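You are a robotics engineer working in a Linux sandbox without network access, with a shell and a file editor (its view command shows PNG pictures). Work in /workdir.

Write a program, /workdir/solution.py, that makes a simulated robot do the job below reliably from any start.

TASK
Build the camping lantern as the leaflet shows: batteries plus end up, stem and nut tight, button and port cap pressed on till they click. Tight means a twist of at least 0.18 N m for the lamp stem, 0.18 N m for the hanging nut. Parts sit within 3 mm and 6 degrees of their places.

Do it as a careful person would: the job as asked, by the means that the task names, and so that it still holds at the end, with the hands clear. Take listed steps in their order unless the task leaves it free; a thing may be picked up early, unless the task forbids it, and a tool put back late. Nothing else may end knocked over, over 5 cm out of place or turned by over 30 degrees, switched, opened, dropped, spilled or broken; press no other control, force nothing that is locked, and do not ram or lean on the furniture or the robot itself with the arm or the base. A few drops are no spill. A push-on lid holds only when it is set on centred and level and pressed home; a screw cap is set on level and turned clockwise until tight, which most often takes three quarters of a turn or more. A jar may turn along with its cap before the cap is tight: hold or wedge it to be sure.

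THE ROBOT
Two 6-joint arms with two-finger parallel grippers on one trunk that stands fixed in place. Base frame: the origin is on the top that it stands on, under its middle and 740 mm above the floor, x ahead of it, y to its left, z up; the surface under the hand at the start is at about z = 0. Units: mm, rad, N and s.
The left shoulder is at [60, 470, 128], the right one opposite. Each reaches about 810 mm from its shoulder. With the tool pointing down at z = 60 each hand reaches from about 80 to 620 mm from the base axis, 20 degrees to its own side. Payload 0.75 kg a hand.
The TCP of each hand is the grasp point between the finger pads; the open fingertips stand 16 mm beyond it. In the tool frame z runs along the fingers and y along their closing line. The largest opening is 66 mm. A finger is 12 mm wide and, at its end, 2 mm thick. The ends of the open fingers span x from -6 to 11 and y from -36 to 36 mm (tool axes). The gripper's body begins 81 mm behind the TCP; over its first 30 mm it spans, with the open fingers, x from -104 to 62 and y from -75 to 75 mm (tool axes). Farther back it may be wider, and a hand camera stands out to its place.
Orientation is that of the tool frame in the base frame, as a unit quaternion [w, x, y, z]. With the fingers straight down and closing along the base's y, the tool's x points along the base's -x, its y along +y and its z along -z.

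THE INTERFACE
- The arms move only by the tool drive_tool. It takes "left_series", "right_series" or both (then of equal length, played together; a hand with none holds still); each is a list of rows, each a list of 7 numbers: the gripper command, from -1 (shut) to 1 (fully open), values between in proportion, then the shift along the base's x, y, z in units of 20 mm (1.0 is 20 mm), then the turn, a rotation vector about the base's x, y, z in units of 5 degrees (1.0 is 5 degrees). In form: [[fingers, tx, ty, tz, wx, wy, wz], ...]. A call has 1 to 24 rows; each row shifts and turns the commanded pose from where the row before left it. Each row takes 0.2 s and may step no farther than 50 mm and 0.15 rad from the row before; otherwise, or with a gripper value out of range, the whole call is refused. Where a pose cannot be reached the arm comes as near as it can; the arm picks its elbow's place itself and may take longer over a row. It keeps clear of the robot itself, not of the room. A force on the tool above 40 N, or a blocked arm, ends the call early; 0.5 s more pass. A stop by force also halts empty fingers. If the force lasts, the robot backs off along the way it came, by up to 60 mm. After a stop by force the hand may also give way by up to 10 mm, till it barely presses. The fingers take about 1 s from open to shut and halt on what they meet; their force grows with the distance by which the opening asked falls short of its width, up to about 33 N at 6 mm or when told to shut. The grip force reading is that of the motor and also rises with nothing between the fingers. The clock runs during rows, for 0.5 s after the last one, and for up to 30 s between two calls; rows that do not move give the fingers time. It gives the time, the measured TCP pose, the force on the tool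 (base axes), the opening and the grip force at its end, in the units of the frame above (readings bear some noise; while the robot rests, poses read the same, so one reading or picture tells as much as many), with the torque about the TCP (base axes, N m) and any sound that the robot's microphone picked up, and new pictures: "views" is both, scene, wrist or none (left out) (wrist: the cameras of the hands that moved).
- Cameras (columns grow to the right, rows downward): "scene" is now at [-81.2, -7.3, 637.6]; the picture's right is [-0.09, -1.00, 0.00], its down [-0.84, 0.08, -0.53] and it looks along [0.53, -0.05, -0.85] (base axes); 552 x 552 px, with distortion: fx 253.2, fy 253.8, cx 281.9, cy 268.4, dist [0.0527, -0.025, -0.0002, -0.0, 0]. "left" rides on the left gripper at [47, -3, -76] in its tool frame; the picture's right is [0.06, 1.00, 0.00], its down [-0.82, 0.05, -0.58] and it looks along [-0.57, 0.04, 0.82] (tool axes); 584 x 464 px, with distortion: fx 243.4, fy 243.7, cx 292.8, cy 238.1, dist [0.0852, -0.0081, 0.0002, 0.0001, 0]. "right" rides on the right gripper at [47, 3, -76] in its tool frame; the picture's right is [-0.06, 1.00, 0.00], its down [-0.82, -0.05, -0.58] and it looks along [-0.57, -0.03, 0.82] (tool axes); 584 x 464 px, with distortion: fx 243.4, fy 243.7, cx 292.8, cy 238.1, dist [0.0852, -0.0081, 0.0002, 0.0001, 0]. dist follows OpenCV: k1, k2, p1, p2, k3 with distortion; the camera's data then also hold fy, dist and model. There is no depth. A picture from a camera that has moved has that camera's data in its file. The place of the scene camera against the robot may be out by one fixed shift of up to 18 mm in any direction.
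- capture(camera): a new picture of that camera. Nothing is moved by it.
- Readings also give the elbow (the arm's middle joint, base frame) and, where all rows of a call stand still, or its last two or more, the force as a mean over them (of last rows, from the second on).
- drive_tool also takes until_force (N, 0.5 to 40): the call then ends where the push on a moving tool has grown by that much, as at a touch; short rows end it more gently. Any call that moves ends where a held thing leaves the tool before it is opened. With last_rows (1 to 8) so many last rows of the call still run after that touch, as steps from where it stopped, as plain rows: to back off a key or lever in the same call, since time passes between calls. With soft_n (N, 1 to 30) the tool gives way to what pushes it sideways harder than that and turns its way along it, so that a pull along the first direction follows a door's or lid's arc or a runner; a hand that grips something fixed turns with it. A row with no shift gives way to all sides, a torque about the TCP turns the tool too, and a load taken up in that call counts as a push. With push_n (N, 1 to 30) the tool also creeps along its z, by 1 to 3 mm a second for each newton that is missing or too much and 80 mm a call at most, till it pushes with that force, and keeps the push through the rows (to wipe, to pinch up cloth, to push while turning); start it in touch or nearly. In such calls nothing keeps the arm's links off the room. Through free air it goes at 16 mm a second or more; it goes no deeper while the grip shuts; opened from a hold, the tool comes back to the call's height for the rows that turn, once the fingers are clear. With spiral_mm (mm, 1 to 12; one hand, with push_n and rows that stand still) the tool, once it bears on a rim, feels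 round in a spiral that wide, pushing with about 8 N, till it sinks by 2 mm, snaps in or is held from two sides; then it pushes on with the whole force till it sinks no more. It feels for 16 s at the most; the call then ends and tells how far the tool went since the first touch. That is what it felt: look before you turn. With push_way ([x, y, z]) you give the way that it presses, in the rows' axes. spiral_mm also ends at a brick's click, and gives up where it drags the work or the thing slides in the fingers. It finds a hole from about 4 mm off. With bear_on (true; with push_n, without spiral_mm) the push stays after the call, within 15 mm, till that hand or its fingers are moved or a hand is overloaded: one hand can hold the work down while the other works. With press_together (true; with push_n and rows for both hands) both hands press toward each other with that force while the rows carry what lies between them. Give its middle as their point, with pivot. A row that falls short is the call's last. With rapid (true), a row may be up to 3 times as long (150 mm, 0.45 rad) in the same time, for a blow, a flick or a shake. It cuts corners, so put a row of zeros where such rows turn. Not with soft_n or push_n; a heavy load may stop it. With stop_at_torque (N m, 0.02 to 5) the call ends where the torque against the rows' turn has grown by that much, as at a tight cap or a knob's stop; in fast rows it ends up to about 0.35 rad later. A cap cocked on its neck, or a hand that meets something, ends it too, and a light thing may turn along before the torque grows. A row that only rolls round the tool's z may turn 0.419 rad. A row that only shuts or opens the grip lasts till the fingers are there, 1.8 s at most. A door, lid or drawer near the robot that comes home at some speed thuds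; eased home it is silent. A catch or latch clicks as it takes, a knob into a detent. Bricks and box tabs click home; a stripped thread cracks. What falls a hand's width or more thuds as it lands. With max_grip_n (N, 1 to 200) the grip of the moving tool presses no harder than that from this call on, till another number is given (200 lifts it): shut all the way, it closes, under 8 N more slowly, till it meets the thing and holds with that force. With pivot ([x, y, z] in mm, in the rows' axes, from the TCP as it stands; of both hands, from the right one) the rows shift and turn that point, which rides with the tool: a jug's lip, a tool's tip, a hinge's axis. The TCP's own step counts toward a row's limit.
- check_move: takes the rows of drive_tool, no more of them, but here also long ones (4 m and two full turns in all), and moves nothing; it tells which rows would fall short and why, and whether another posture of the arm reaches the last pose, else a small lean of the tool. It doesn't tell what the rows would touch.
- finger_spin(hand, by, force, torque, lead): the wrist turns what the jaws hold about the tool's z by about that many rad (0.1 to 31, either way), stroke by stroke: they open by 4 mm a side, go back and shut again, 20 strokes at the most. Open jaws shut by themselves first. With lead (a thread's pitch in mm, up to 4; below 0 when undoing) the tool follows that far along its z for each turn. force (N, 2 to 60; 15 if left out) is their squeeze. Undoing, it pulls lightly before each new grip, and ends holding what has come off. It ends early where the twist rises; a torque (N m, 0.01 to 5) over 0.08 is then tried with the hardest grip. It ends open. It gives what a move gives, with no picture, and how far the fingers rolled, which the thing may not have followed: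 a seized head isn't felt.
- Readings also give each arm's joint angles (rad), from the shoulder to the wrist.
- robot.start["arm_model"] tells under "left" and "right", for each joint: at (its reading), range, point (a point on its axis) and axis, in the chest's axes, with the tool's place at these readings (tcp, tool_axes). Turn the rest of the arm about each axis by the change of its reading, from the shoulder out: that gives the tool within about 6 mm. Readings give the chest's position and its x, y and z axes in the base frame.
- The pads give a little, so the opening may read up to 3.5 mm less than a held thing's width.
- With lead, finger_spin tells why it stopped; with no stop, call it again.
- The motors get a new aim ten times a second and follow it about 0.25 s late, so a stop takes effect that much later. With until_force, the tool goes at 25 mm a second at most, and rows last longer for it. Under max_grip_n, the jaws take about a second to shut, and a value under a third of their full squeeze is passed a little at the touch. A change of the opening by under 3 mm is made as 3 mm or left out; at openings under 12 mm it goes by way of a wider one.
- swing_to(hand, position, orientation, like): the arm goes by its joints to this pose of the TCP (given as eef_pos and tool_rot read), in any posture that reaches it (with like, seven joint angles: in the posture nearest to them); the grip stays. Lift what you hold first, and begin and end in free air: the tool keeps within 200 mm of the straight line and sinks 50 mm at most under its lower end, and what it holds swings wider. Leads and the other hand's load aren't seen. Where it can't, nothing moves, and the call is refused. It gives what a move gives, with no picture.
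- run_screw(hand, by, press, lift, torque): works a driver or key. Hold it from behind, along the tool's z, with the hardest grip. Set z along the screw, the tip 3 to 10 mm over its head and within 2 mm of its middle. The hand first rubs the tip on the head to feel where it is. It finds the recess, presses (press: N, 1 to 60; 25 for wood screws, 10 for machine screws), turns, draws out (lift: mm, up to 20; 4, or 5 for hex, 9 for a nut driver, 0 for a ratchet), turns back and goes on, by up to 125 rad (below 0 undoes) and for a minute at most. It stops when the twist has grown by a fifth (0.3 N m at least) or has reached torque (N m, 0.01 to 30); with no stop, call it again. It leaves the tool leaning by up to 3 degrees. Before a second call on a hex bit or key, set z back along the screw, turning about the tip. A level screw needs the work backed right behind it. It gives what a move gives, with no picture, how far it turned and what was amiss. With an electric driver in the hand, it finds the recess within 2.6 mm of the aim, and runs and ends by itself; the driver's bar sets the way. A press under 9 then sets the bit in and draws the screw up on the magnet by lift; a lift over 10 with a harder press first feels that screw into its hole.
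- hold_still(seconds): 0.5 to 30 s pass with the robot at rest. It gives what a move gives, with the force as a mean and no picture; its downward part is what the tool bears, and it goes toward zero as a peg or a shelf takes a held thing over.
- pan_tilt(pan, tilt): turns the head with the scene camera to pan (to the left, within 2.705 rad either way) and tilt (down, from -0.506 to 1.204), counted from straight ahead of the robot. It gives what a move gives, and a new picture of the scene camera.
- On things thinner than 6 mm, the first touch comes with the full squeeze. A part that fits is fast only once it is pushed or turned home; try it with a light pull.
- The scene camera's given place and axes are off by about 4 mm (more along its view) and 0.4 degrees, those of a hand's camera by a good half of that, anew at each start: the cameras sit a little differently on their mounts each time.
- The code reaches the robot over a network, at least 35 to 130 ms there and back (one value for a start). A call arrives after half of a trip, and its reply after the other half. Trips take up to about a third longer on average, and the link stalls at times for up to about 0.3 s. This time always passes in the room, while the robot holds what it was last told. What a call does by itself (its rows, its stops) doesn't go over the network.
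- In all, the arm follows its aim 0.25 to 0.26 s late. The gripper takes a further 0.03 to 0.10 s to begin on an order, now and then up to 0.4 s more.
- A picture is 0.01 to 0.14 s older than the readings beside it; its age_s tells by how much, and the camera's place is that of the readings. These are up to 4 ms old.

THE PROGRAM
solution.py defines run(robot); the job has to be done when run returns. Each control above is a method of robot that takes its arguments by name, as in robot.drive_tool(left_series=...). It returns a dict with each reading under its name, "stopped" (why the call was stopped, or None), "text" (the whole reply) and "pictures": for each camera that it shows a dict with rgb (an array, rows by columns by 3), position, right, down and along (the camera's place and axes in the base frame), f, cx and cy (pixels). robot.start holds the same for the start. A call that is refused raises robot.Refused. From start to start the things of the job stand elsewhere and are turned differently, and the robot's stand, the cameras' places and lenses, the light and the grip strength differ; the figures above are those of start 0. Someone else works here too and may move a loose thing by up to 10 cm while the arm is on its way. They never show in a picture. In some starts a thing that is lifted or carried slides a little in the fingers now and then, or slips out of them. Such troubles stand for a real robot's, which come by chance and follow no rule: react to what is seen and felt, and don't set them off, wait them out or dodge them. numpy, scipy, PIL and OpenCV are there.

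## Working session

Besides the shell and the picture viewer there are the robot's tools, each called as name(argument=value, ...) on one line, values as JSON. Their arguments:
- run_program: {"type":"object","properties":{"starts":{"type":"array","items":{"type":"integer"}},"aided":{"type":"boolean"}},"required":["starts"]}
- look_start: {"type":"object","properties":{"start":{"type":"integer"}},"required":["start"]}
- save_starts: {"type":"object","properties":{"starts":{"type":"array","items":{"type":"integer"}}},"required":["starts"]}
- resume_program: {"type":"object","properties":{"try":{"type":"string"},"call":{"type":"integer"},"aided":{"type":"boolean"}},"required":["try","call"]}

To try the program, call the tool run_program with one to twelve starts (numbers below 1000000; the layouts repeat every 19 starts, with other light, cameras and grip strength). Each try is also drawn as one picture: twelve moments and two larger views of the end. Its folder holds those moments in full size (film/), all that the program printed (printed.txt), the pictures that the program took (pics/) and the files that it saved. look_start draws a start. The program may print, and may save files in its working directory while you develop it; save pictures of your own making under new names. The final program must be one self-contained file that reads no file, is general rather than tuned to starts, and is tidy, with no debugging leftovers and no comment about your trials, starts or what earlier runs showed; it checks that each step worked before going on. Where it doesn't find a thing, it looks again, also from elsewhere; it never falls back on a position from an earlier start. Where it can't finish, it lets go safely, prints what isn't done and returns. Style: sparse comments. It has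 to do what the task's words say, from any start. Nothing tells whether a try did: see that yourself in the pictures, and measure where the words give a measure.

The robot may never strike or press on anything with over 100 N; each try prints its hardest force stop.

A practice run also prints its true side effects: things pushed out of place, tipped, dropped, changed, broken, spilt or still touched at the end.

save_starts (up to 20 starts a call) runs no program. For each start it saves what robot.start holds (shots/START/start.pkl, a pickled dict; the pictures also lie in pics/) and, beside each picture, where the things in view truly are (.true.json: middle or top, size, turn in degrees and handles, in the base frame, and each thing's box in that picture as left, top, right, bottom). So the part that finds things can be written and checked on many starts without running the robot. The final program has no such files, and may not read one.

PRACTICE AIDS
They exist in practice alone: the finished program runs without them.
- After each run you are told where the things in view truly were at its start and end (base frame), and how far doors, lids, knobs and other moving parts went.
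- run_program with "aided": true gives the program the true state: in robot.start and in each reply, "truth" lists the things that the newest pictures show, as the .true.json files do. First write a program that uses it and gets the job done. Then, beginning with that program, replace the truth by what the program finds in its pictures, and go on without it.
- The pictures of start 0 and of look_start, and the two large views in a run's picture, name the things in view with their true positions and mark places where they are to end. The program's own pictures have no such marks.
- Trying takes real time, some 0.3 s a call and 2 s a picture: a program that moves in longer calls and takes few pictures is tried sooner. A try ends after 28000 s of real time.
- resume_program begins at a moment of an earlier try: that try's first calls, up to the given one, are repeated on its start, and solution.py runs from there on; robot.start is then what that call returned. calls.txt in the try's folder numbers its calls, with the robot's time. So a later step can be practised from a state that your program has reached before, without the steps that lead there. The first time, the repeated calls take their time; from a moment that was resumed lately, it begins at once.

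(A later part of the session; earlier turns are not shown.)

View /workdir/v/z.png

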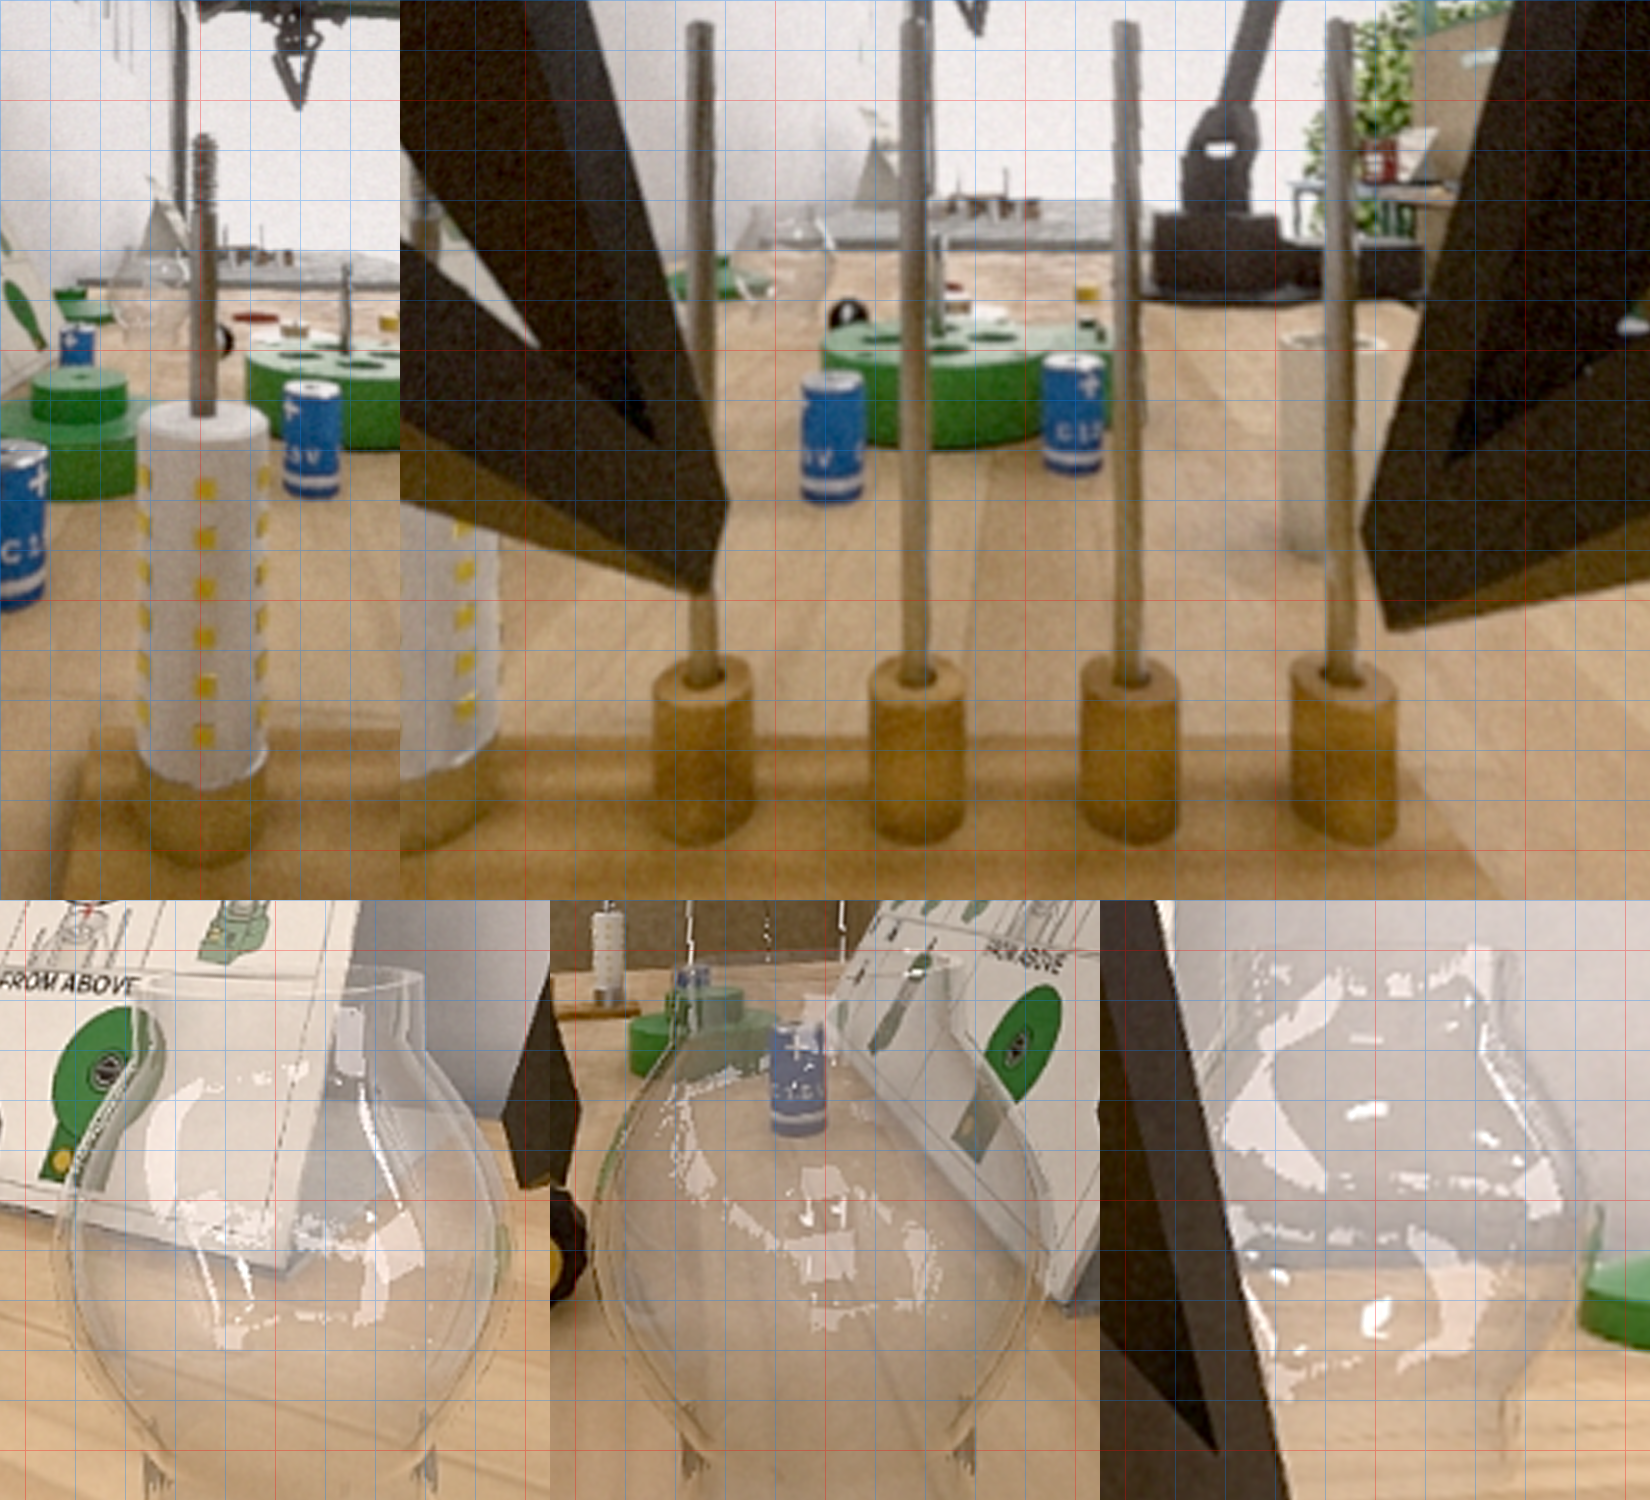

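```bash
cd /workdir; ls; ls dev runs /tmp/*.py
```

```text
dev
pics
runs
shots
solution.py
start0
v
/tmp/b2.py
/tmp/ba.py
/tmp/bl.py
/tmp/c1.py
/tmp/fg.py
/tmp/fg2.py
/tmp/fr.py
/tmp/km.py
/tmp/km2.py
/tmp/m.py
/tmp/rect.py
/tmp/t1.py

dev:
__pycache__
ba004.pkl
geo0.py
k0.py
sheet.py
v0.py

runs:
002_start1
003_start0
004_start0
005_start2
006_start2
```

```bash
cd /workdir; cat dev/k0.py; cat dev/v0.py; cat dev/geo0.py; cat dev/sheet.py
```

```text
import numpy as np, pickle, time
from scipy.spatial.transform import Rotation as Rot
DOWN=np.diag([-1.,1,-1])
SIDE={'left':1,'right':-1}
def q2R(q): return Rot.from_quat([q[1],q[2],q[3],q[0]]).as_matrix()
def Rz(a): return Rot.from_euler('z',a,degrees=True).as_matrix()
def Ry(a): return Rot.from_euler('y',a,degrees=True).as_matrix()
def Rx(a): return Rot.from_euler('x',a,degrees=True).as_matrix()
def pose(az,pitch=0): return Rz(az)@Ry(-pitch)@DOWN
def ik(h,p,R):
    s=SIDE[h]; M=np.diag([1.,-s,1])
    w=M@(np.asarray(p,float)-200*R[:,2]-[60,470*s,128]); Rm=M@R@np.diag([1.,-s,1])
    q1=np.arctan2(w[1],w[0]); r=np.hypot(w[0],w[1]); d=np.linalg.norm(w)
    if d>605: return None
    a=np.arccos((305.94**2+d*d-300**2)/(2*305.94*d)); b=np.arccos((305.94**2+300**2-d*d)/(2*305.94*300))
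    q2=np.pi/2-np.arctan2(w[2],r)-a-0.1974; q4=np.pi-b+0.1974
    L=(Rz(np.degrees(q1))@Ry(np.degrees(q2+q4-np.pi/2))).T@Rm@np.array([[0,0,-1.],[0,1,0],[1,0,0]])
    q5,q6,q7=Rot.from_matrix(L).as_euler('XYX')
    return np.array([q1,q2,0,q4,q5,q6,q7])
class Rig:
    def __init__(s,robot):
        s.robot=robot; s.last=robot.start; s.log=[('start',{},robot.start)]; s.g={'left':1,'right':1}
    def call(s,name,**k):
        r=getattr(s.robot,name)(**k); s.log.append((name,k,r))
        if 'left_eef_pos' in r: s.last=r
        return r
    def p(s,h): return np.array(s.last[h+'_eef_pos'],float)
    def R(s,h): return q2R(s.last[h+'_tool_rot'])
    def rel(s,h,d,w=(0,0,0),g=None,step=30,views='none',pad=0,**k):
        d=np.array(d,float); w=np.array(w,float)
        if g is not None: s.g[h]=g
        n=int(max(1,np.ceil(np.linalg.norm(d)/step),np.ceil(np.linalg.norm(w)/0.14)))
        rows=[[float(x) for x in [s.g[h],*(d/n/20),*(np.degrees(w)/n/5)]]]*n+[[s.g[h],0,0,0,0,0,0]]*pad
        while len(rows)>24:
            s.call('drive_tool',**{h+'_series':rows[:24]},**k); rows=rows[24:]
        return s.call('drive_tool',**{h+'_series':rows},views=views,**k)
    def go(s,h,p,R=None,**k):
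        w=np.zeros(3) if R is None else Rot.from_matrix(R@s.R(h).T).as_rotvec()
        r=s.rel(h,np.array(p)-s.p(h),w,**k)
        e=np.zeros(3) if R is None else Rot.from_matrix(s.R(h)@R.T).as_rotvec()
        print(len(s.log)-1,h,np.round(p),'err',np.round(s.p(h)-p,1),np.round(np.degrees(e),1),r['stopped'],r[h+'_ft_force'],r['t'])
        return r
    def save(s): pickle.dump(s.log,open('log.pkl','wb'))
def fk(h,q):
    s=SIDE[h]; M=np.diag([1.,-s,1]); d=np.degrees(q)
    A=Rz(d[0]); E=A@Ry(d[1]+d[3]-90)
    w=A@Ry(d[1])@[60,0,300]+E@[300,0,0]
    R=M@E@Rx(d[4])@Ry(d[5])@Rx(d[6])@np.array([[0,0,1.],[0,1,0],[-1,0,0]])@M
    return M@w+[60,470*s,128]+200*R[:,2],R
import numpy as np, cv2, pickle, glob
from scipy.spatial.transform import Rotation as Rot
from k0 import q2R,Rz,ik
def rv(w): return cv2.Rodrigues(np.asarray(w,float))[0]
def orth(M):
    u,_,v=np.linalg.svd(M); return u@v
class View:
    def __init__(s,pic,hand=False):
        s.rgb=pic['rgb']; s.R=orth(np.array([pic['right'],pic['down'],pic['along']],float).T); s.t=np.array(pic['position'],float)
        s.R0,s.t0=s.R.copy(),s.t.copy()
        s.f=np.array([pic['f'],pic.get('fy',pic['f'])]); s.c=np.array([pic['cx'],pic['cy']]); s.dist=np.array(pic.get('dist',[0]*5),float)
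        im=cv2.GaussianBlur(s.rgb.astype(np.float32),(0,0),0.6)
        r,g,b=cv2.split(im)
        s.feat=cv2.merge([(r+g+b)/3,1.3*(r-g),1.3*((r+g)/2-b)])
        s.ok=np.ones(r.shape,np.uint8)
        if hand:
            dark=(cv2.GaussianBlur(im.max(2),(0,0),1.5)<75).astype(np.uint8)
            m=np.zeros_like(dark); 
            cv2.fillPoly(m,[np.array([[0,230],[225,175],[228,215],[120,464],[0,464]]),np.array([[584,200],[360,170],[358,205],[470,464],[584,464]])],1)
            s.ok=1-cv2.dilate(m&dark,np.ones((9,9),np.uint8))
        s.ok[:3]=s.ok[-3:]=0; s.ok[:,:3]=s.ok[:,-3:]=0
    def pix(s,Q):
        z=np.maximum(Q[...,2:],1.); x=Q[...,:2]/z; r2=np.minimum((x*x).sum(-1,keepdims=True),3.)
        k1,k2,p1,p2,k3=s.dist; xy=x[...,:1]*x[...,1:]
        d=x*(1+r2*(k1+r2*(k2+r2*k3)))+2*xy*np.array([p1,p2])+(r2+2*x*x)*np.array([p2,p1])
        return d*s.f+s.c
    def proj(s,P): return s.pix((np.asarray(P,float)-s.t)@s.R)
    def ray(s,uv):
        K=np.array([[s.f[0],0,s.c[0]],[0,s.f[1],s.c[1]],[0,0,1]])
        x=cv2.undistortPoints(np.asarray(uv,float).reshape(-1,1,2),K,s.dist).reshape(-1,2)
        return np.c_[x,np.ones(len(x))]@s.R.T
    def hit(s,uv,z):
        d=s.ray(uv); return s.t+d*((z-s.t[2])/d[:,2:])
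    def valid(s,uv):
        h,w=s.ok.shape; u=np.clip(np.round(uv).astype(int),0,[w-1,h-1]); return s.ok[u[...,1],u[...,0]]>0
    def sample(s,uv,img=None):
        uv=uv.astype(np.float32); return cv2.remap(s.feat if img is None else img,uv[...,0],uv[...,1],cv2.INTER_LINEAR,borderMode=cv2.BORDER_REPLICATE)
# a body: list of ('lathe',x,y,[(r,z)..]) / ('ring',x,y,[(r,z)]) / ('box',x0,x1,y0,y1,z0,z1)
def inside(body,P,m=0.4):
    o=np.zeros(P.shape[:-1],bool)
    for b in body:
        if b[0]=='lathe':
            r,z=np.array(b[3],float).T; z=z+1e-6*np.arange(len(z))
            o|=(np.hypot(P[...,0]-b[1],P[...,1]-b[2])<np.interp(P[...,2],z,r)-m)&(P[...,2]>z[0]+m*.3)&(P[...,2]<z[-1]-m*.3)
        elif b[0]=='box':
            lo,hi=np.array(b[1:]).reshape(3,2).T; o|=((P>lo+m*.3)&(P<hi-m*.3)).all(-1)
    return o
STEPS=np.r_[1:10:1.,10:40:2.5,40:160:5.]
def hidden(body,P,c):
    d=c-P; d/=np.linalg.norm(d,axis=1,keepdims=True)
    return inside(body,P[:,None]+d[:,None]*STEPS[:,None]).any(1)
def params(body,c,step):
    out=[]
    for k,b in enumerate(body):
        if b[0]=='box':
            for e in range(12):
                n=max(2,int(50/step)); out+=[(k,e,(j+.5)/n,0,2) for j in range(n)]
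            continue
        pr=np.array(b[3],float); a=np.arctan2(c[1]-b[2],c[0]-b[1]); D=np.hypot(c[0]-b[1],c[1]-b[2])
        for i,(r,z) in enumerate(pr):
            if b[0]=='lathe' and 0<i<len(pr)-1:
                u,v=pr[i]-pr[i-1],pr[i+1]-pr[i]
                if u@v>0.85*np.linalg.norm(u)*np.linalg.norm(v) or u[0]*v[1]-u[1]*v[0]<0: continue
            n=max(8,int(6.28*r/step)); out+=[(k,i,0,a+6.283*j/n,0) for j in range(n)]
        if b[0]=='lathe':
            for i in range(len(pr)-1):
                (r,z),(dr,dz)=pr[i],pr[i+1]-pr[i]
                if dz<1.5: continue
                q=(r+dr/dz*(c[2]-z))/D
                if abs(q)<0.97:
                    n=max(1,int(dz*min(1,D/abs(c[2]-z+1e-3))/step)); out+=[(k,i,(j+.5)/n,a+sg*np.arccos(q),1) for j in range(n) for sg in(1,-1)]
    return np.array(out)
BE=[(a,b) for a in range(8) for b in range(a+1,8) if bin(a^b).count('1')==1]
def points(body,S):
    P=np.zeros((len(S),3)); T=P.copy()
    for k,b in enumerate(body):
        m=S[:,0]==k; i=S[m,1].astype(int); f=S[m,2:3]; ph=S[m,3]
        if b[0]=='box':
            B=np.array(b[1:],float).reshape(3,2); C=np.array([[B[j,(v>>j)&1] for j in range(3)] for v in range(8)]); E=np.array(BE)[i]
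            P[m]=C[E[:,0]]*(1-f)+C[E[:,1]]*f; T[m]=C[E[:,1]]-C[E[:,0]]; continue
        pr=np.array(b[3],float); d=pr[np.minimum(i+1,len(pr)-1)]-pr[i]; rz=pr[i]+f*d
        cs,sn=np.cos(ph),np.sin(ph)
        P[m]=np.c_[b[1]+rz[:,0]*cs,b[2]+rz[:,0]*sn,rz[:,1]]
        T[m]=np.where(S[m,4:5]==1,np.c_[d[:,0]*cs,d[:,0]*sn,d[:,1]],np.c_[-sn,cs,0*cs])
    return P,T/np.linalg.norm(T,axis=1,keepdims=True)
def outline(v,body,R,t,others=(),px=4):
    c=R.T@(v.t-t); S=params(body,c,max(0.8,px*np.linalg.norm(c)/v.f[0])); P,T=points(body,S)
    W=P@R.T+t; Q=(W-v.t)@v.R; uv=v.pix(Q); d=v.proj(W+0.2*T@R.T)-uv; d/=np.linalg.norm(d,axis=1,keepdims=True)+1e-9
    k=v.valid(uv)&(Q[:,2]>20)&(np.hypot(Q[:,0],Q[:,1])<1.6*Q[:,2])
    if k.any(): k[k]=~hidden(body,P[k],c)
    for b2,R2,t2 in others:
        if k.any(): k[k]=~hidden(b2,(W[k]-t2)@R2,R2.T@(v.t-t2))
    return S[k],W[k],uv[k],np.c_[d[k,1],-d[k,0]]
def strength(v,uv,n,offs):
    t=np.c_[-n[:,1],n[:,0]]
    g=uv[:,None]+n[:,None]*np.r_[offs[0]-1,offs[0]-.5,offs,offs[-1]+.5,offs[-1]+1][None,:,None]
    F=sum(v.sample(g+t[:,None]*a) for a in(-1.2,0,1.2))/3
    return np.linalg.norm(F[:,4:]-F[:,:-4],axis=2)/2
def edges(v,uv,n,L):
    offs=np.arange(-L-.5,L+.6,.5); G=strength(v,uv,n,offs)
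    pk=(G[:,1:-1]>=G[:,:-2])&(G[:,1:-1]>G[:,2:])
    sc=pk*G[:,1:-1]/(G[:,1:-1]+15)*np.exp(-.5*(offs[1:-1]/(L*.8))**2)
    j=sc.argmax(1)+1; i=np.arange(len(j)); a,b,c=G[i,j-1],G[i,j],G[i,j+1]
    o=offs[j]+.25*np.clip((a-c)/np.minimum(a-2*b+c,-1e-6),-1,1)
    w=(sc.max(1)>0)*b*b/(b*b+64)
    return uv+n*o[:,None],w
def shift(v,uv,n,L,st=1):
    gx=cv2.Sobel(v.feat,-1,1,0)/8; gy=cv2.Sobel(v.feat,-1,0,1)/8
    o=np.stack(np.meshgrid(np.arange(-L,L+1,st),np.arange(-L,L+1,st)),-1).reshape(-1,2)
    g=uv[:,None]+o[None]
    a=np.linalg.norm(v.sample(g,gx)*n[:,None,:1]+v.sample(g,gy)*n[:,None,1:],axis=2)
    b=np.linalg.norm(v.sample(g,gx)*n[:,None,1:]-v.sample(g,gy)*n[:,None,:1],axis=2)
    a=np.maximum(a-b,0); sc=(a/(a+8)*v.valid(g)).mean(0); return o[sc.argmax()],sc.max()
def draw(v,pts,z=2,flip=True):
    im=cv2.resize(v.rgb[...,::-1],None,fx=z,fy=z,interpolation=cv2.INTER_CUBIC)
    for uv,col in pts:
        for p in uv: cv2.circle(im,tuple(np.round(((p+.5)*z-.5)*8).astype(int)),7,col,-1,cv2.LINE_AA,3)
    return np.ascontiguousarray(im[::-1,::-1]) if flip else im
def load(run):
    log=pickle.load(open(glob.glob(f'/workdir/runs/{run}*')[0]+'/log.pkl','rb')); out=[]; last=None
    for i,(n,k,r) in enumerate(log):
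        if 'left_eef_pos' in r: last=r
        for c,p in r.get('pictures',{}).items():
            v=View(p,c!='scene'); v.cam=c; v.i=i; v.r=last; out.append(v)
    return out
import numpy as np
G=dict(bH=40,bR=64,wr=14.5,wR=28,hr=4.5,hR=55,cw=32,cH=40,cL=104,p1x=-16,p1y=-84,p1r=3,p1z=48,p2x=16,p2y=-84,p2r=5,p2z=46,postr=4,bz0=2,
 cR=48,cz=28,cbr=23,chr=5,hz1=14,hz2=28,hbr=19,hhr=4,br=13,bz=49,sri=25,sro=30,tr=18,tri=14,rz=4,rbr=14,rhr=4,
 yr=11,yz=18,kr=8,kz=16)
def bodies(g):
    class A: pass
    a=A(); a.__dict__.update(g)
    B={}
    B['base']=[('lathe',0,0,[(a.bR,a.bz0),(a.bR,a.bH)]),('box',-a.cw,a.cw,-a.cL,-50,a.bz0,a.cH),('lathe',0,0,[(a.postr,a.bH),(a.postr,100)]),
      ('lathe',a.p1x,a.p1y,[(a.p1r,a.cH),(a.p1r,a.p1z)]),('lathe',a.p2x,a.p2y,[(a.p2r,a.cH),(a.p2r,a.p2z)])]+\
      [('ring',a.wR*np.cos(t),a.wR*np.sin(t),[(a.wr,a.bH)]) for t in np.radians([0,90,180,270])]+[('ring',a.hR*np.cos(t),a.hR*np.sin(t),[(a.hr,a.bH)]) for t in np.radians([45,135,225,315])]
    B['cover']=[('lathe',0,0,[(a.cR,0),(a.cR,a.cz),(a.cbr,a.cz),(a.cbr,46)]),('ring',0,0,[(a.chr,46)])]
    B['hood']=[('lathe',0,0,[(64,0),(64,a.hz1),(a.hbr,a.hz2),(a.hbr,40)]),('ring',0,0,[(a.hhr,40)])]
    B['battery']=[('lathe',0,0,[(a.br,0),(a.br,a.bz)])]
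    B['seal']=[('lathe',0,0,[(a.sro,0),(a.sro,8)]),('ring',0,0,[(a.sri,8)])]
    B['tube']=[('lathe',0,0,[(a.tr,0),(a.tr,74)]),('ring',0,0,[(a.tri,74)])]
    B['disc']=[('lathe',0,0,[(45,0),(45,a.rz),(a.rbr,a.rz),(a.rbr,24)]),('ring',0,0,[(a.rhr,24)])]
    B['button']=[('lathe',0,0,[(a.yr,0),(a.yr,a.yz)])]
    B['cap']=[('lathe',0,0,[(a.kr,0),(a.kr,a.kz)])]
    return B
import cv2,numpy as np,sys,glob,os
def sheet(files,out,cols=4,scale=0.68,flip=True):
    ims=[]
    for f in files:
        im=cv2.imread(f)
        if 'scene' in f or 'film' in f: im=cv2.resize(im,(584,464))
        elif flip: im=np.ascontiguousarray(im[::-1,::-1])
        im=cv2.resize(im,None,fx=scale,fy=scale,interpolation=cv2.INTER_AREA)
        cv2.putText(im,os.path.basename(f)[:-4],(3,14),0,0.5,(0,255,255),1)
        ims.append(im)
    while len(ims)%cols: ims.append(ims[0]*0)
    cv2.imwrite(out,np.vstack([np.hstack(ims[i:i+cols]) for i in range(0,len(ims),cols)]))
if __name__=='__main__':
    run,a,b=sys.argv[1],int(sys.argv[2]),int(sys.argv[3])
    d=glob.glob(f'/workdir/runs/{run}*')[0]
    fs=[f for f in sorted(glob.glob(d+'/pics/*.png'),key=lambda f:int(os.path.basename(f).split('_')[0])) if a<=int(os.path.basename(f).split('_')[0])<=b]
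    print(len(fs)); sheet(fs,'/workdir/v/sheet.png',cols=int(sys.argv[4]) if len(sys.argv)>4 else 4,scale=float(sys.argv[5]) if len(sys.argv)>5 else 0.68)
```

```bash
cd /workdir; cat solution.py; cat /tmp/km.py; cat /tmp/fg2.py; cat /tmp/ba.py; ls runs/004_start0 runs/003_start0; ls v
```

```text
import sys; sys.path.insert(0,'/workdir/dev')
from k0 import *
def run(robot):
    g=Rig(robot)
    try:
        g.go('left',[330,330,300],pose(0))
        g.go('right',[430,-500,300],pose(0,40))
        g.go('left',[430,500,300],pose(0,40))
        for h in SIDE:
            for o in (1,.6,.2,-.2,-.6,-1,1):
                r=g.rel(h,[0,0,0],g=o,pad=4,views='wrist'); print(o,r[h+'_width'],r[h+'_finger_force'])
        g.go('left',[300,60,250],pose(-90,0))
        g.go('right',[300,-170,300],pose(90,55),views='wrist')
        for az in (-45,0,45,90,-135):
            g.go('left',[300,60,250],pose(az,0),pad=1); g.call('capture',camera='right')
        g.go('left',[300,60,250],pose(0,0),g=-1,pad=3); g.call('capture',camera='right')
        g.go('left',[300,0,300],pose(0,0),g=-1,pad=3); g.call('capture',camera='right')
        g.go('left',[300,0,300],pose(-90,0),g=-1,pad=3); g.call('capture',camera='right')
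        g.go('right',[300,-120,330],pose(90,55),views='wrist')
        g.go('left',[300,0,300],pose(0,0),g=-1,pad=3); g.call('capture',camera='right')
        g.go('left',[300,0,300],pose(0,0),g=1,pad=3); g.call('capture',camera='right')
    finally:
        g.save()
import sys; sys.path.insert(0,'/workdir/dev')
from v0 import *
np.set_printoptions(suppress=True,linewidth=220,precision=2)
g,res=pickle.load(open('/workdir/dev/ba004.pkl','rb'))
log=pickle.load(open('/workdir/runs/004_start0/log.pkl','rb'))
am=log[0][2]['arm_model']
def chain(h,q):
    m=am[h]; R=np.eye(3); t=np.zeros(3); ax=[];pt=[]
    for j in (0,1,3,4,5,6):
        a=R@np.array(m['axis'][j]); p=R@np.array(m['point'][j])+t
        ax.append(a); pt.append(p+[0,0,128]); D=rv(a*(q[j]-m['at'][j])); R=D@R; t=D@(t-p)+p
    return np.array(ax),np.array(pt),R@np.array(m['tcp'])+t+[0,0,128],R@np.array(m['tool_axes']).T
for H in('right','left'):
  rows=[]
  for i,h,R,t,R0,t0,sd,r in res:
    if h!=H or np.degrees(sd[3:].max())>0.3: continue
    q=np.array(r[h+'_joint angles']); ax,pt,p,Rt=chain(h,q)
    w=Rot.from_matrix(R@R0.T).as_rotvec(); pr=np.array(r[h+'_eef_pos']); dp=t+R@R0.T@(pr-t0)-pr
    J=np.vstack([np.cross(ax,p-pt).T,ax.T])
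    dq=np.linalg.solve(J,np.r_[dp,w]); qp=np.array(log[max(i-1,0)][2][h+'_joint angles'])
    print(i,h[0],'q',q[[0,1,3,4,5,6]],'dq',np.degrees(dq),'dir',np.sign(np.round(q-qp,2))[[0,1,3,4,5,6]].astype(int),'fk-read',(p-pr).round(1))
import sys; sys.path.insert(0,'/workdir/dev')
from v0 import *
np.set_printoptions(suppress=True,linewidth=200,precision=2)
Vs=[]
def add(v,h,key,r):
    R=q2R(r[h+'_tool_rot']); v.R=R.T@v.R; v.t=R.T@(v.t-r[h+'_eef_pos']); v.w=r[h+'_width']; v.key=key; v.ok[:]=1; v.ok[:6]=v.ok[-6:]=0; v.ok[:,:6]=v.ok[:,-6:]=0; v.h=h; Vs.append(v)
for v in load('006'):
    if 4<=v.i<18 and v.r[v.cam+'_width']>5: add(v,v.cam,(2,v.cam),v.r)
for s in range(19):
    d=pickle.load(open(f'/workdir/shots/{s}/start.pkl','rb'))
    for h in('left','right'): add(View(d['pictures'][h]),h,(s,h),d)
NOM={h:(orth(np.mean([v.R for v in Vs if v.h==h],0)),np.mean([v.t for v in Vs if v.h==h],0)) for h in('left','right')}
print(NOM)
M={v.key:[NOM[v.h][0].copy(),NOM[v.h][1].copy()] for v in Vs}; keys=list(M)
X=np.array([[[1.2,-2.4,6],[-15,2,-48]],[[2.5,-2.4,8.7],[7.8,-1.9,11.2]],[[9,0,8],[15,19,-27]]],float)
def tri(obs):
    A=[];b=[]
    for v,sg,u in obs:
        d=v.ray([583-u[0],463-u[1]])[0]; d/=np.linalg.norm(d); o=v.t-[0,sg*v.w/2,0]
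        Mm=np.diag([1,sg,1]); d=Mm@d;o=Mm@o; Pm=np.eye(3)-np.outer(d,d); A.append(Pm); b.append(Pm@o)
    return np.linalg.lstsq(np.vstack(A),np.concatenate(b),rcond=None)[0]
X0=X.copy(); F=[np.linspace(0,1,24)**.6,np.linspace(0,1,4),np.linspace(0,1,18)**.7]
def pts(X,w):
    P=np.vstack([x[0]+f[:,None]*(x[1]-x[0]) for x,f in zip(X,F)])+[0,w/2,0]; T=np.vstack([np.tile(x[1]-x[0],(len(f),1)) for x,f in zip(X,F)])
    return np.vstack([P,P*[1,-1,1]]),np.vstack([T,T*[1,-1,1]])
sgn=np.r_[np.ones(24),-np.ones(4),-np.ones(18)]; sgn=-np.r_[sgn,-sgn]
src=open('/tmp/ba.py').read(); exec(src[src.index('def Jcam'):src.index('def fitcam')])
def dark_edge(v,uv,n,L):
    offs=np.arange(-L-1,L+1.1,.5); g=v.sample(uv[:,None]+n[:,None]*offs[None,:,None]); lum=g[...,0]
    G=(lum[:,4:]-lum[:,:-4])*(lum[:,:-4]<80); j=np.clip(G.argmax(1),1,G.shape[1]-2); i=np.arange(len(j)); a,b,c=G[i,j-1],G[i,j],G[i,j+1]
    o=offs[j+2]+.25*np.clip((a-c)/np.minimum(a-2*b+c,-1e-6),-1,1); return uv+n*o[:,None],(b>20)*1.
for L in [20,16,14,12,10,8,6,5,4,3,3,3]:
    N=18+6*len(keys); H=np.zeros((N,N)); b=np.zeros(N); tot=[]
    for v in Vs:
        v.R,v.t=M[v.key]; P,T=pts(X,v.w); uv=v.proj(P); d=v.proj(P+.001*T)-uv; d/=np.linalg.norm(d,axis=1,keepdims=True); n=np.c_[d[:,1],-d[:,0]]*sgn[:,None]
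        if L==20 and v is Vs[0]: print(n[[0,25,30]],uv[[0,25,30]])
        m,w=dark_edge(v,uv,n,L); w*=v.valid(uv)
        if v.w<45: w[36:46]=0; w[82:]=0
        u,Jc=Jcam(v,P,n); r=((m-u)*n).sum(1); ww=w/(1+(r/(L*.25))**2); tot.append(r[w>0])
        Jx=np.array([((v.proj(pts(X+.01*e.reshape(X.shape),v.w)[0])-u)*n).sum(1)/.01 for e in np.eye(18)]).T
        J=np.c_[Jx,Jc]; I=np.r_[0:18,18+6*keys.index(v.key)+np.arange(6)]
        H[np.ix_(I,I)]+=J.T@(J*ww[:,None]); b[I]+=J.T@(ww*r); v.m=m[w>0]; v.u=u
    H[:18,:18]+=np.eye(18)*.02; b[:18]+=.02*(X0-X).ravel()
    for k,key in enumerate(keys):
        sl=18+6*k+np.arange(6); pr=np.r_[[1/2.**2]*3,[1/0.004**2]*3]; R0,t0=NOM[key[1]]; H[sl,sl]+=pr; b[sl]+=pr*np.r_[t0-M[key][1],Rot.from_matrix(R0@M[key][0].T).as_rotvec()]
    d=np.linalg.solve(H,b); X+=d[:18].reshape(X.shape)
    for k,key in enumerate(keys):
        e=d[18+6*k:][:6]; M[key]=[rv(e[3:])@M[key][0],M[key][1]+e[:3]]
    print(L,np.median(np.abs(np.concatenate(tot))),len(np.concatenate(tot)))
print(X.round(2).tolist())
for h in NOM:
    E=np.array([np.r_[M[k][1]-NOM[h][1],np.degrees(Rot.from_matrix(M[k][0]@NOM[h][0].T).as_rotvec())] for k in keys if k[1]==h]); print(h,E.mean(0),E.std(0)); print(E[:3])
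cv2.imwrite('/workdir/v/z.png',np.hstack([draw(v,[(v.u,(255,0,255)),(v.m,(0,255,0))],1) for v in (Vs[0],Vs[3],Vs[-1])]))
import sys; sys.path.insert(0,'/workdir/dev')
from v0 import *; from geo0 import *
np.set_printoptions(suppress=True,linewidth=200,precision=2)
V=load('004'); V=[v for v in V if v.cam!='scene']
g=dict(G)
T=[('base',345,-82,-79),('base',278,-26,-82),('cover',446,74,0),('hood',575,-440,0),('battery',230,55,0),('battery',482,-76,0),('battery',442,200,0),('battery',331,96,0),('seal',345,-464,0),('tube',142,130,0),('disc',309,-289,0)]
for k,(n,x,y,a) in enumerate(T):
    if n=='base': x,y,_=np.array([x,y,0])+Rz(a)@[0,20,0]
    g[f'x{k}'],g[f'y{k}'],g[f'a{k}']=x,y,a
g0=dict(g)
def objs(v,g):
    return [(k,T[k][0],Rz(g[f'a{k}']),np.array([g[f'x{k}'],g[f'y{k}'],0])) for k in range(len(T)) if k!=(1 if v.i<=2 else 0)]
def outl(v,g):
    B=bodies(g); O=objs(v,g); out=[]
    for k,n,R,t in O:
        if ((t-v.t)@v.R)[2]<-30: continue
        S,W,uv,nn=outline(v,B[n],R,t,[(B[n2],R2,t2) for k2,n2,R2,t2 in O if k2!=k])
        if len(S)>5: out.append((k,S,W,uv,nn))
    return out
def Jcam(v,W,n):
    Q=(W-v.t)@v.R; u=v.pix(Q); J=[]
    for d in np.eye(3): J.append(((v.pix(Q-0.01*d@v.R)-u)*n).sum(1)/0.01)
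    for d in np.eye(3): J.append(((v.pix(Q-1e-4*np.cross(d,W-v.t)@v.R)-u)*n).sum(1)/1e-4)
    return u,np.array(J).T
def fitcam(v,g,Ls):
    for L in Ls:
        o=outl(v,g)
        if not o: return
        W,uv,n=[np.vstack([e[j] for e in o]) for j in(2,3,4)]
        m,w=edges(v,uv,n,L)
        for it in range(4):
            u,J=Jcam(v,W,n); r=((m-u)*n).sum(1); ww=w/(1+(r/(L*.25))**2)
            pr=np.r_[[1/3**2]*3,[1/0.03**2]*3]*L; e=np.r_[v.t0-v.t,Rot.from_matrix(v.R0@v.R.T).as_rotvec()]
            d=np.linalg.solve(J.T@(J*ww[:,None])+np.diag(pr),J.T@(ww*r)+pr*e); v.t=v.t+d[:3]; v.R=rv(d[3:])@v.R
for v in V:
    o=outl(v,g)
    if not o: continue
    uv,n=[np.vstack([e[j] for e in o]) for j in(3,4)]
    s,sc=shift(v,uv,n,20,2); v.R=v.R@rv([s[1]/v.f[0]*.8,-s[0]/v.f[0]*.8,0])
    fitcam(v,g,[12,10,8,6,5,4])
keys=[k for k in g if not(k[0]=='a' and k not in('a0','a1')) and k not in('yr','yz','kr','kz')]
for L in [8,6,6,5,4,4,3,3,2.5,2.5,2]:
    N=len(keys)+6*len(V); H=np.zeros((N,N)); b=np.zeros(N); tot=[]
    Bs=[]
    for k in keys:
        g2=dict(g); g2[k]+=0.01; Bs.append((g2,bodies(g2)))
    B=bodies(g)
    for vi,v in enumerate(V):
        sl=np.arange(6)+len(keys)+6*vi
        for k,S,W,uv,n in outl(v,g):
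            m,w=edges(v,uv,n,L); u,Jc=Jcam(v,W,n); r=((m-u)*n).sum(1); ww=w/(1+(r/(L*.3))**2); tot.append(r)
            cols=[];idx=[]
            for j,(g2,B2) in enumerate(Bs):
                nm=T[k][0]
                if B2[nm]==B[nm] and keys[j] not in(f'x{k}',f'y{k}',f'a{k}'): continue
                W2=points(B2[nm],S)[0]@Rz(g2[f'a{k}']).T+[g2[f'x{k}'],g2[f'y{k}'],0]
                cols.append(((v.proj(W2)-u)*n).sum(1)/0.01); idx.append(j)
            J=np.c_[np.array(cols).T,Jc]; I=np.r_[idx,sl]
            H[np.ix_(I,I)]+=J.T@(J*ww[:,None]); b[I]+=J.T@(ww*r)
        pr=np.r_[[1/5**2]*3,[1/0.04**2]*3]*2; H[sl,sl]+=pr; b[sl]+=pr*np.r_[v.t0-v.t,Rot.from_matrix(v.R0@v.R.T).as_rotvec()]
    for j,k in enumerate(keys):
        p=60 if k[0] in 'xya' and k[1:].isdigit() else .1
        H[j,j]+=p; b[j]+=p*(g0[k]-g[k])
    d=np.linalg.solve(H,b)
    for j,k in enumerate(keys): g[k]+=d[j]*1.3
    for vi,v in enumerate(V):
        e=d[len(keys)+6*vi:][:6]*1.3; v.t=v.t+e[:3]; v.R=rv(e[3:])@v.R
    print(L,np.median(np.abs(np.concatenate(tot))))
print({k:round(float(x),1) for k,x in g.items()})
C=np.linalg.inv(H); res=[]
for vi,v in enumerate(V):
    sd=np.sqrt(np.diag(C))[len(keys)+6*vi:][:6]
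    h=v.cam; dR=v.R@v.R0.T; p=np.array(v.r[h+'_eef_pos']); dp=v.t+dR@(p-v.t0)-p
    q=np.array(v.r[h+'_joint angles'])
    w=np.degrees(Rot.from_matrix(dR).as_rotvec())
    print(v.i,h[0],'dtcp',dp.round(1),'dw',w,'tool',q2R(v.r[h+'_tool_rot']).T@w,'sd',round(sd[:3].max(),1),round(np.degrees(sd[3:].max()),2),q[[0,1,3,4,5,6]])
    res.append((v.i,h,v.R,v.t,v.R0,v.t0,sd,{k:x for k,x in v.r.items() if k!='pictures'}))
pickle.dump((g,res),open('/workdir/dev/ba004.pkl','wb'))
ims=[draw(v,[(e[3],(255,0,255)) for e in outl(v,g)],1)[:464,:552] for v in V if v.i in(2,4,13,16,71,22,59,46,78)]
while len(ims)%3: ims.append(ims[0])
cv2.imwrite('/workdir/v/z.png',np.vstack([np.hstack(ims[i:i+3]) for i in range(0,len(ims),3)]))
runs/003_start0:
calls.txt
film
film.png
pics
printed.txt
solution.py

runs/004_start0:
calls.txt
film
film.png
log.pkl
pics
printed.txt
solution.py
all0.png
all1.png
all2.png
l002.png
l003.png
l006.png
l007.png
s1.png
sheet.png
z.png
z2.png
```

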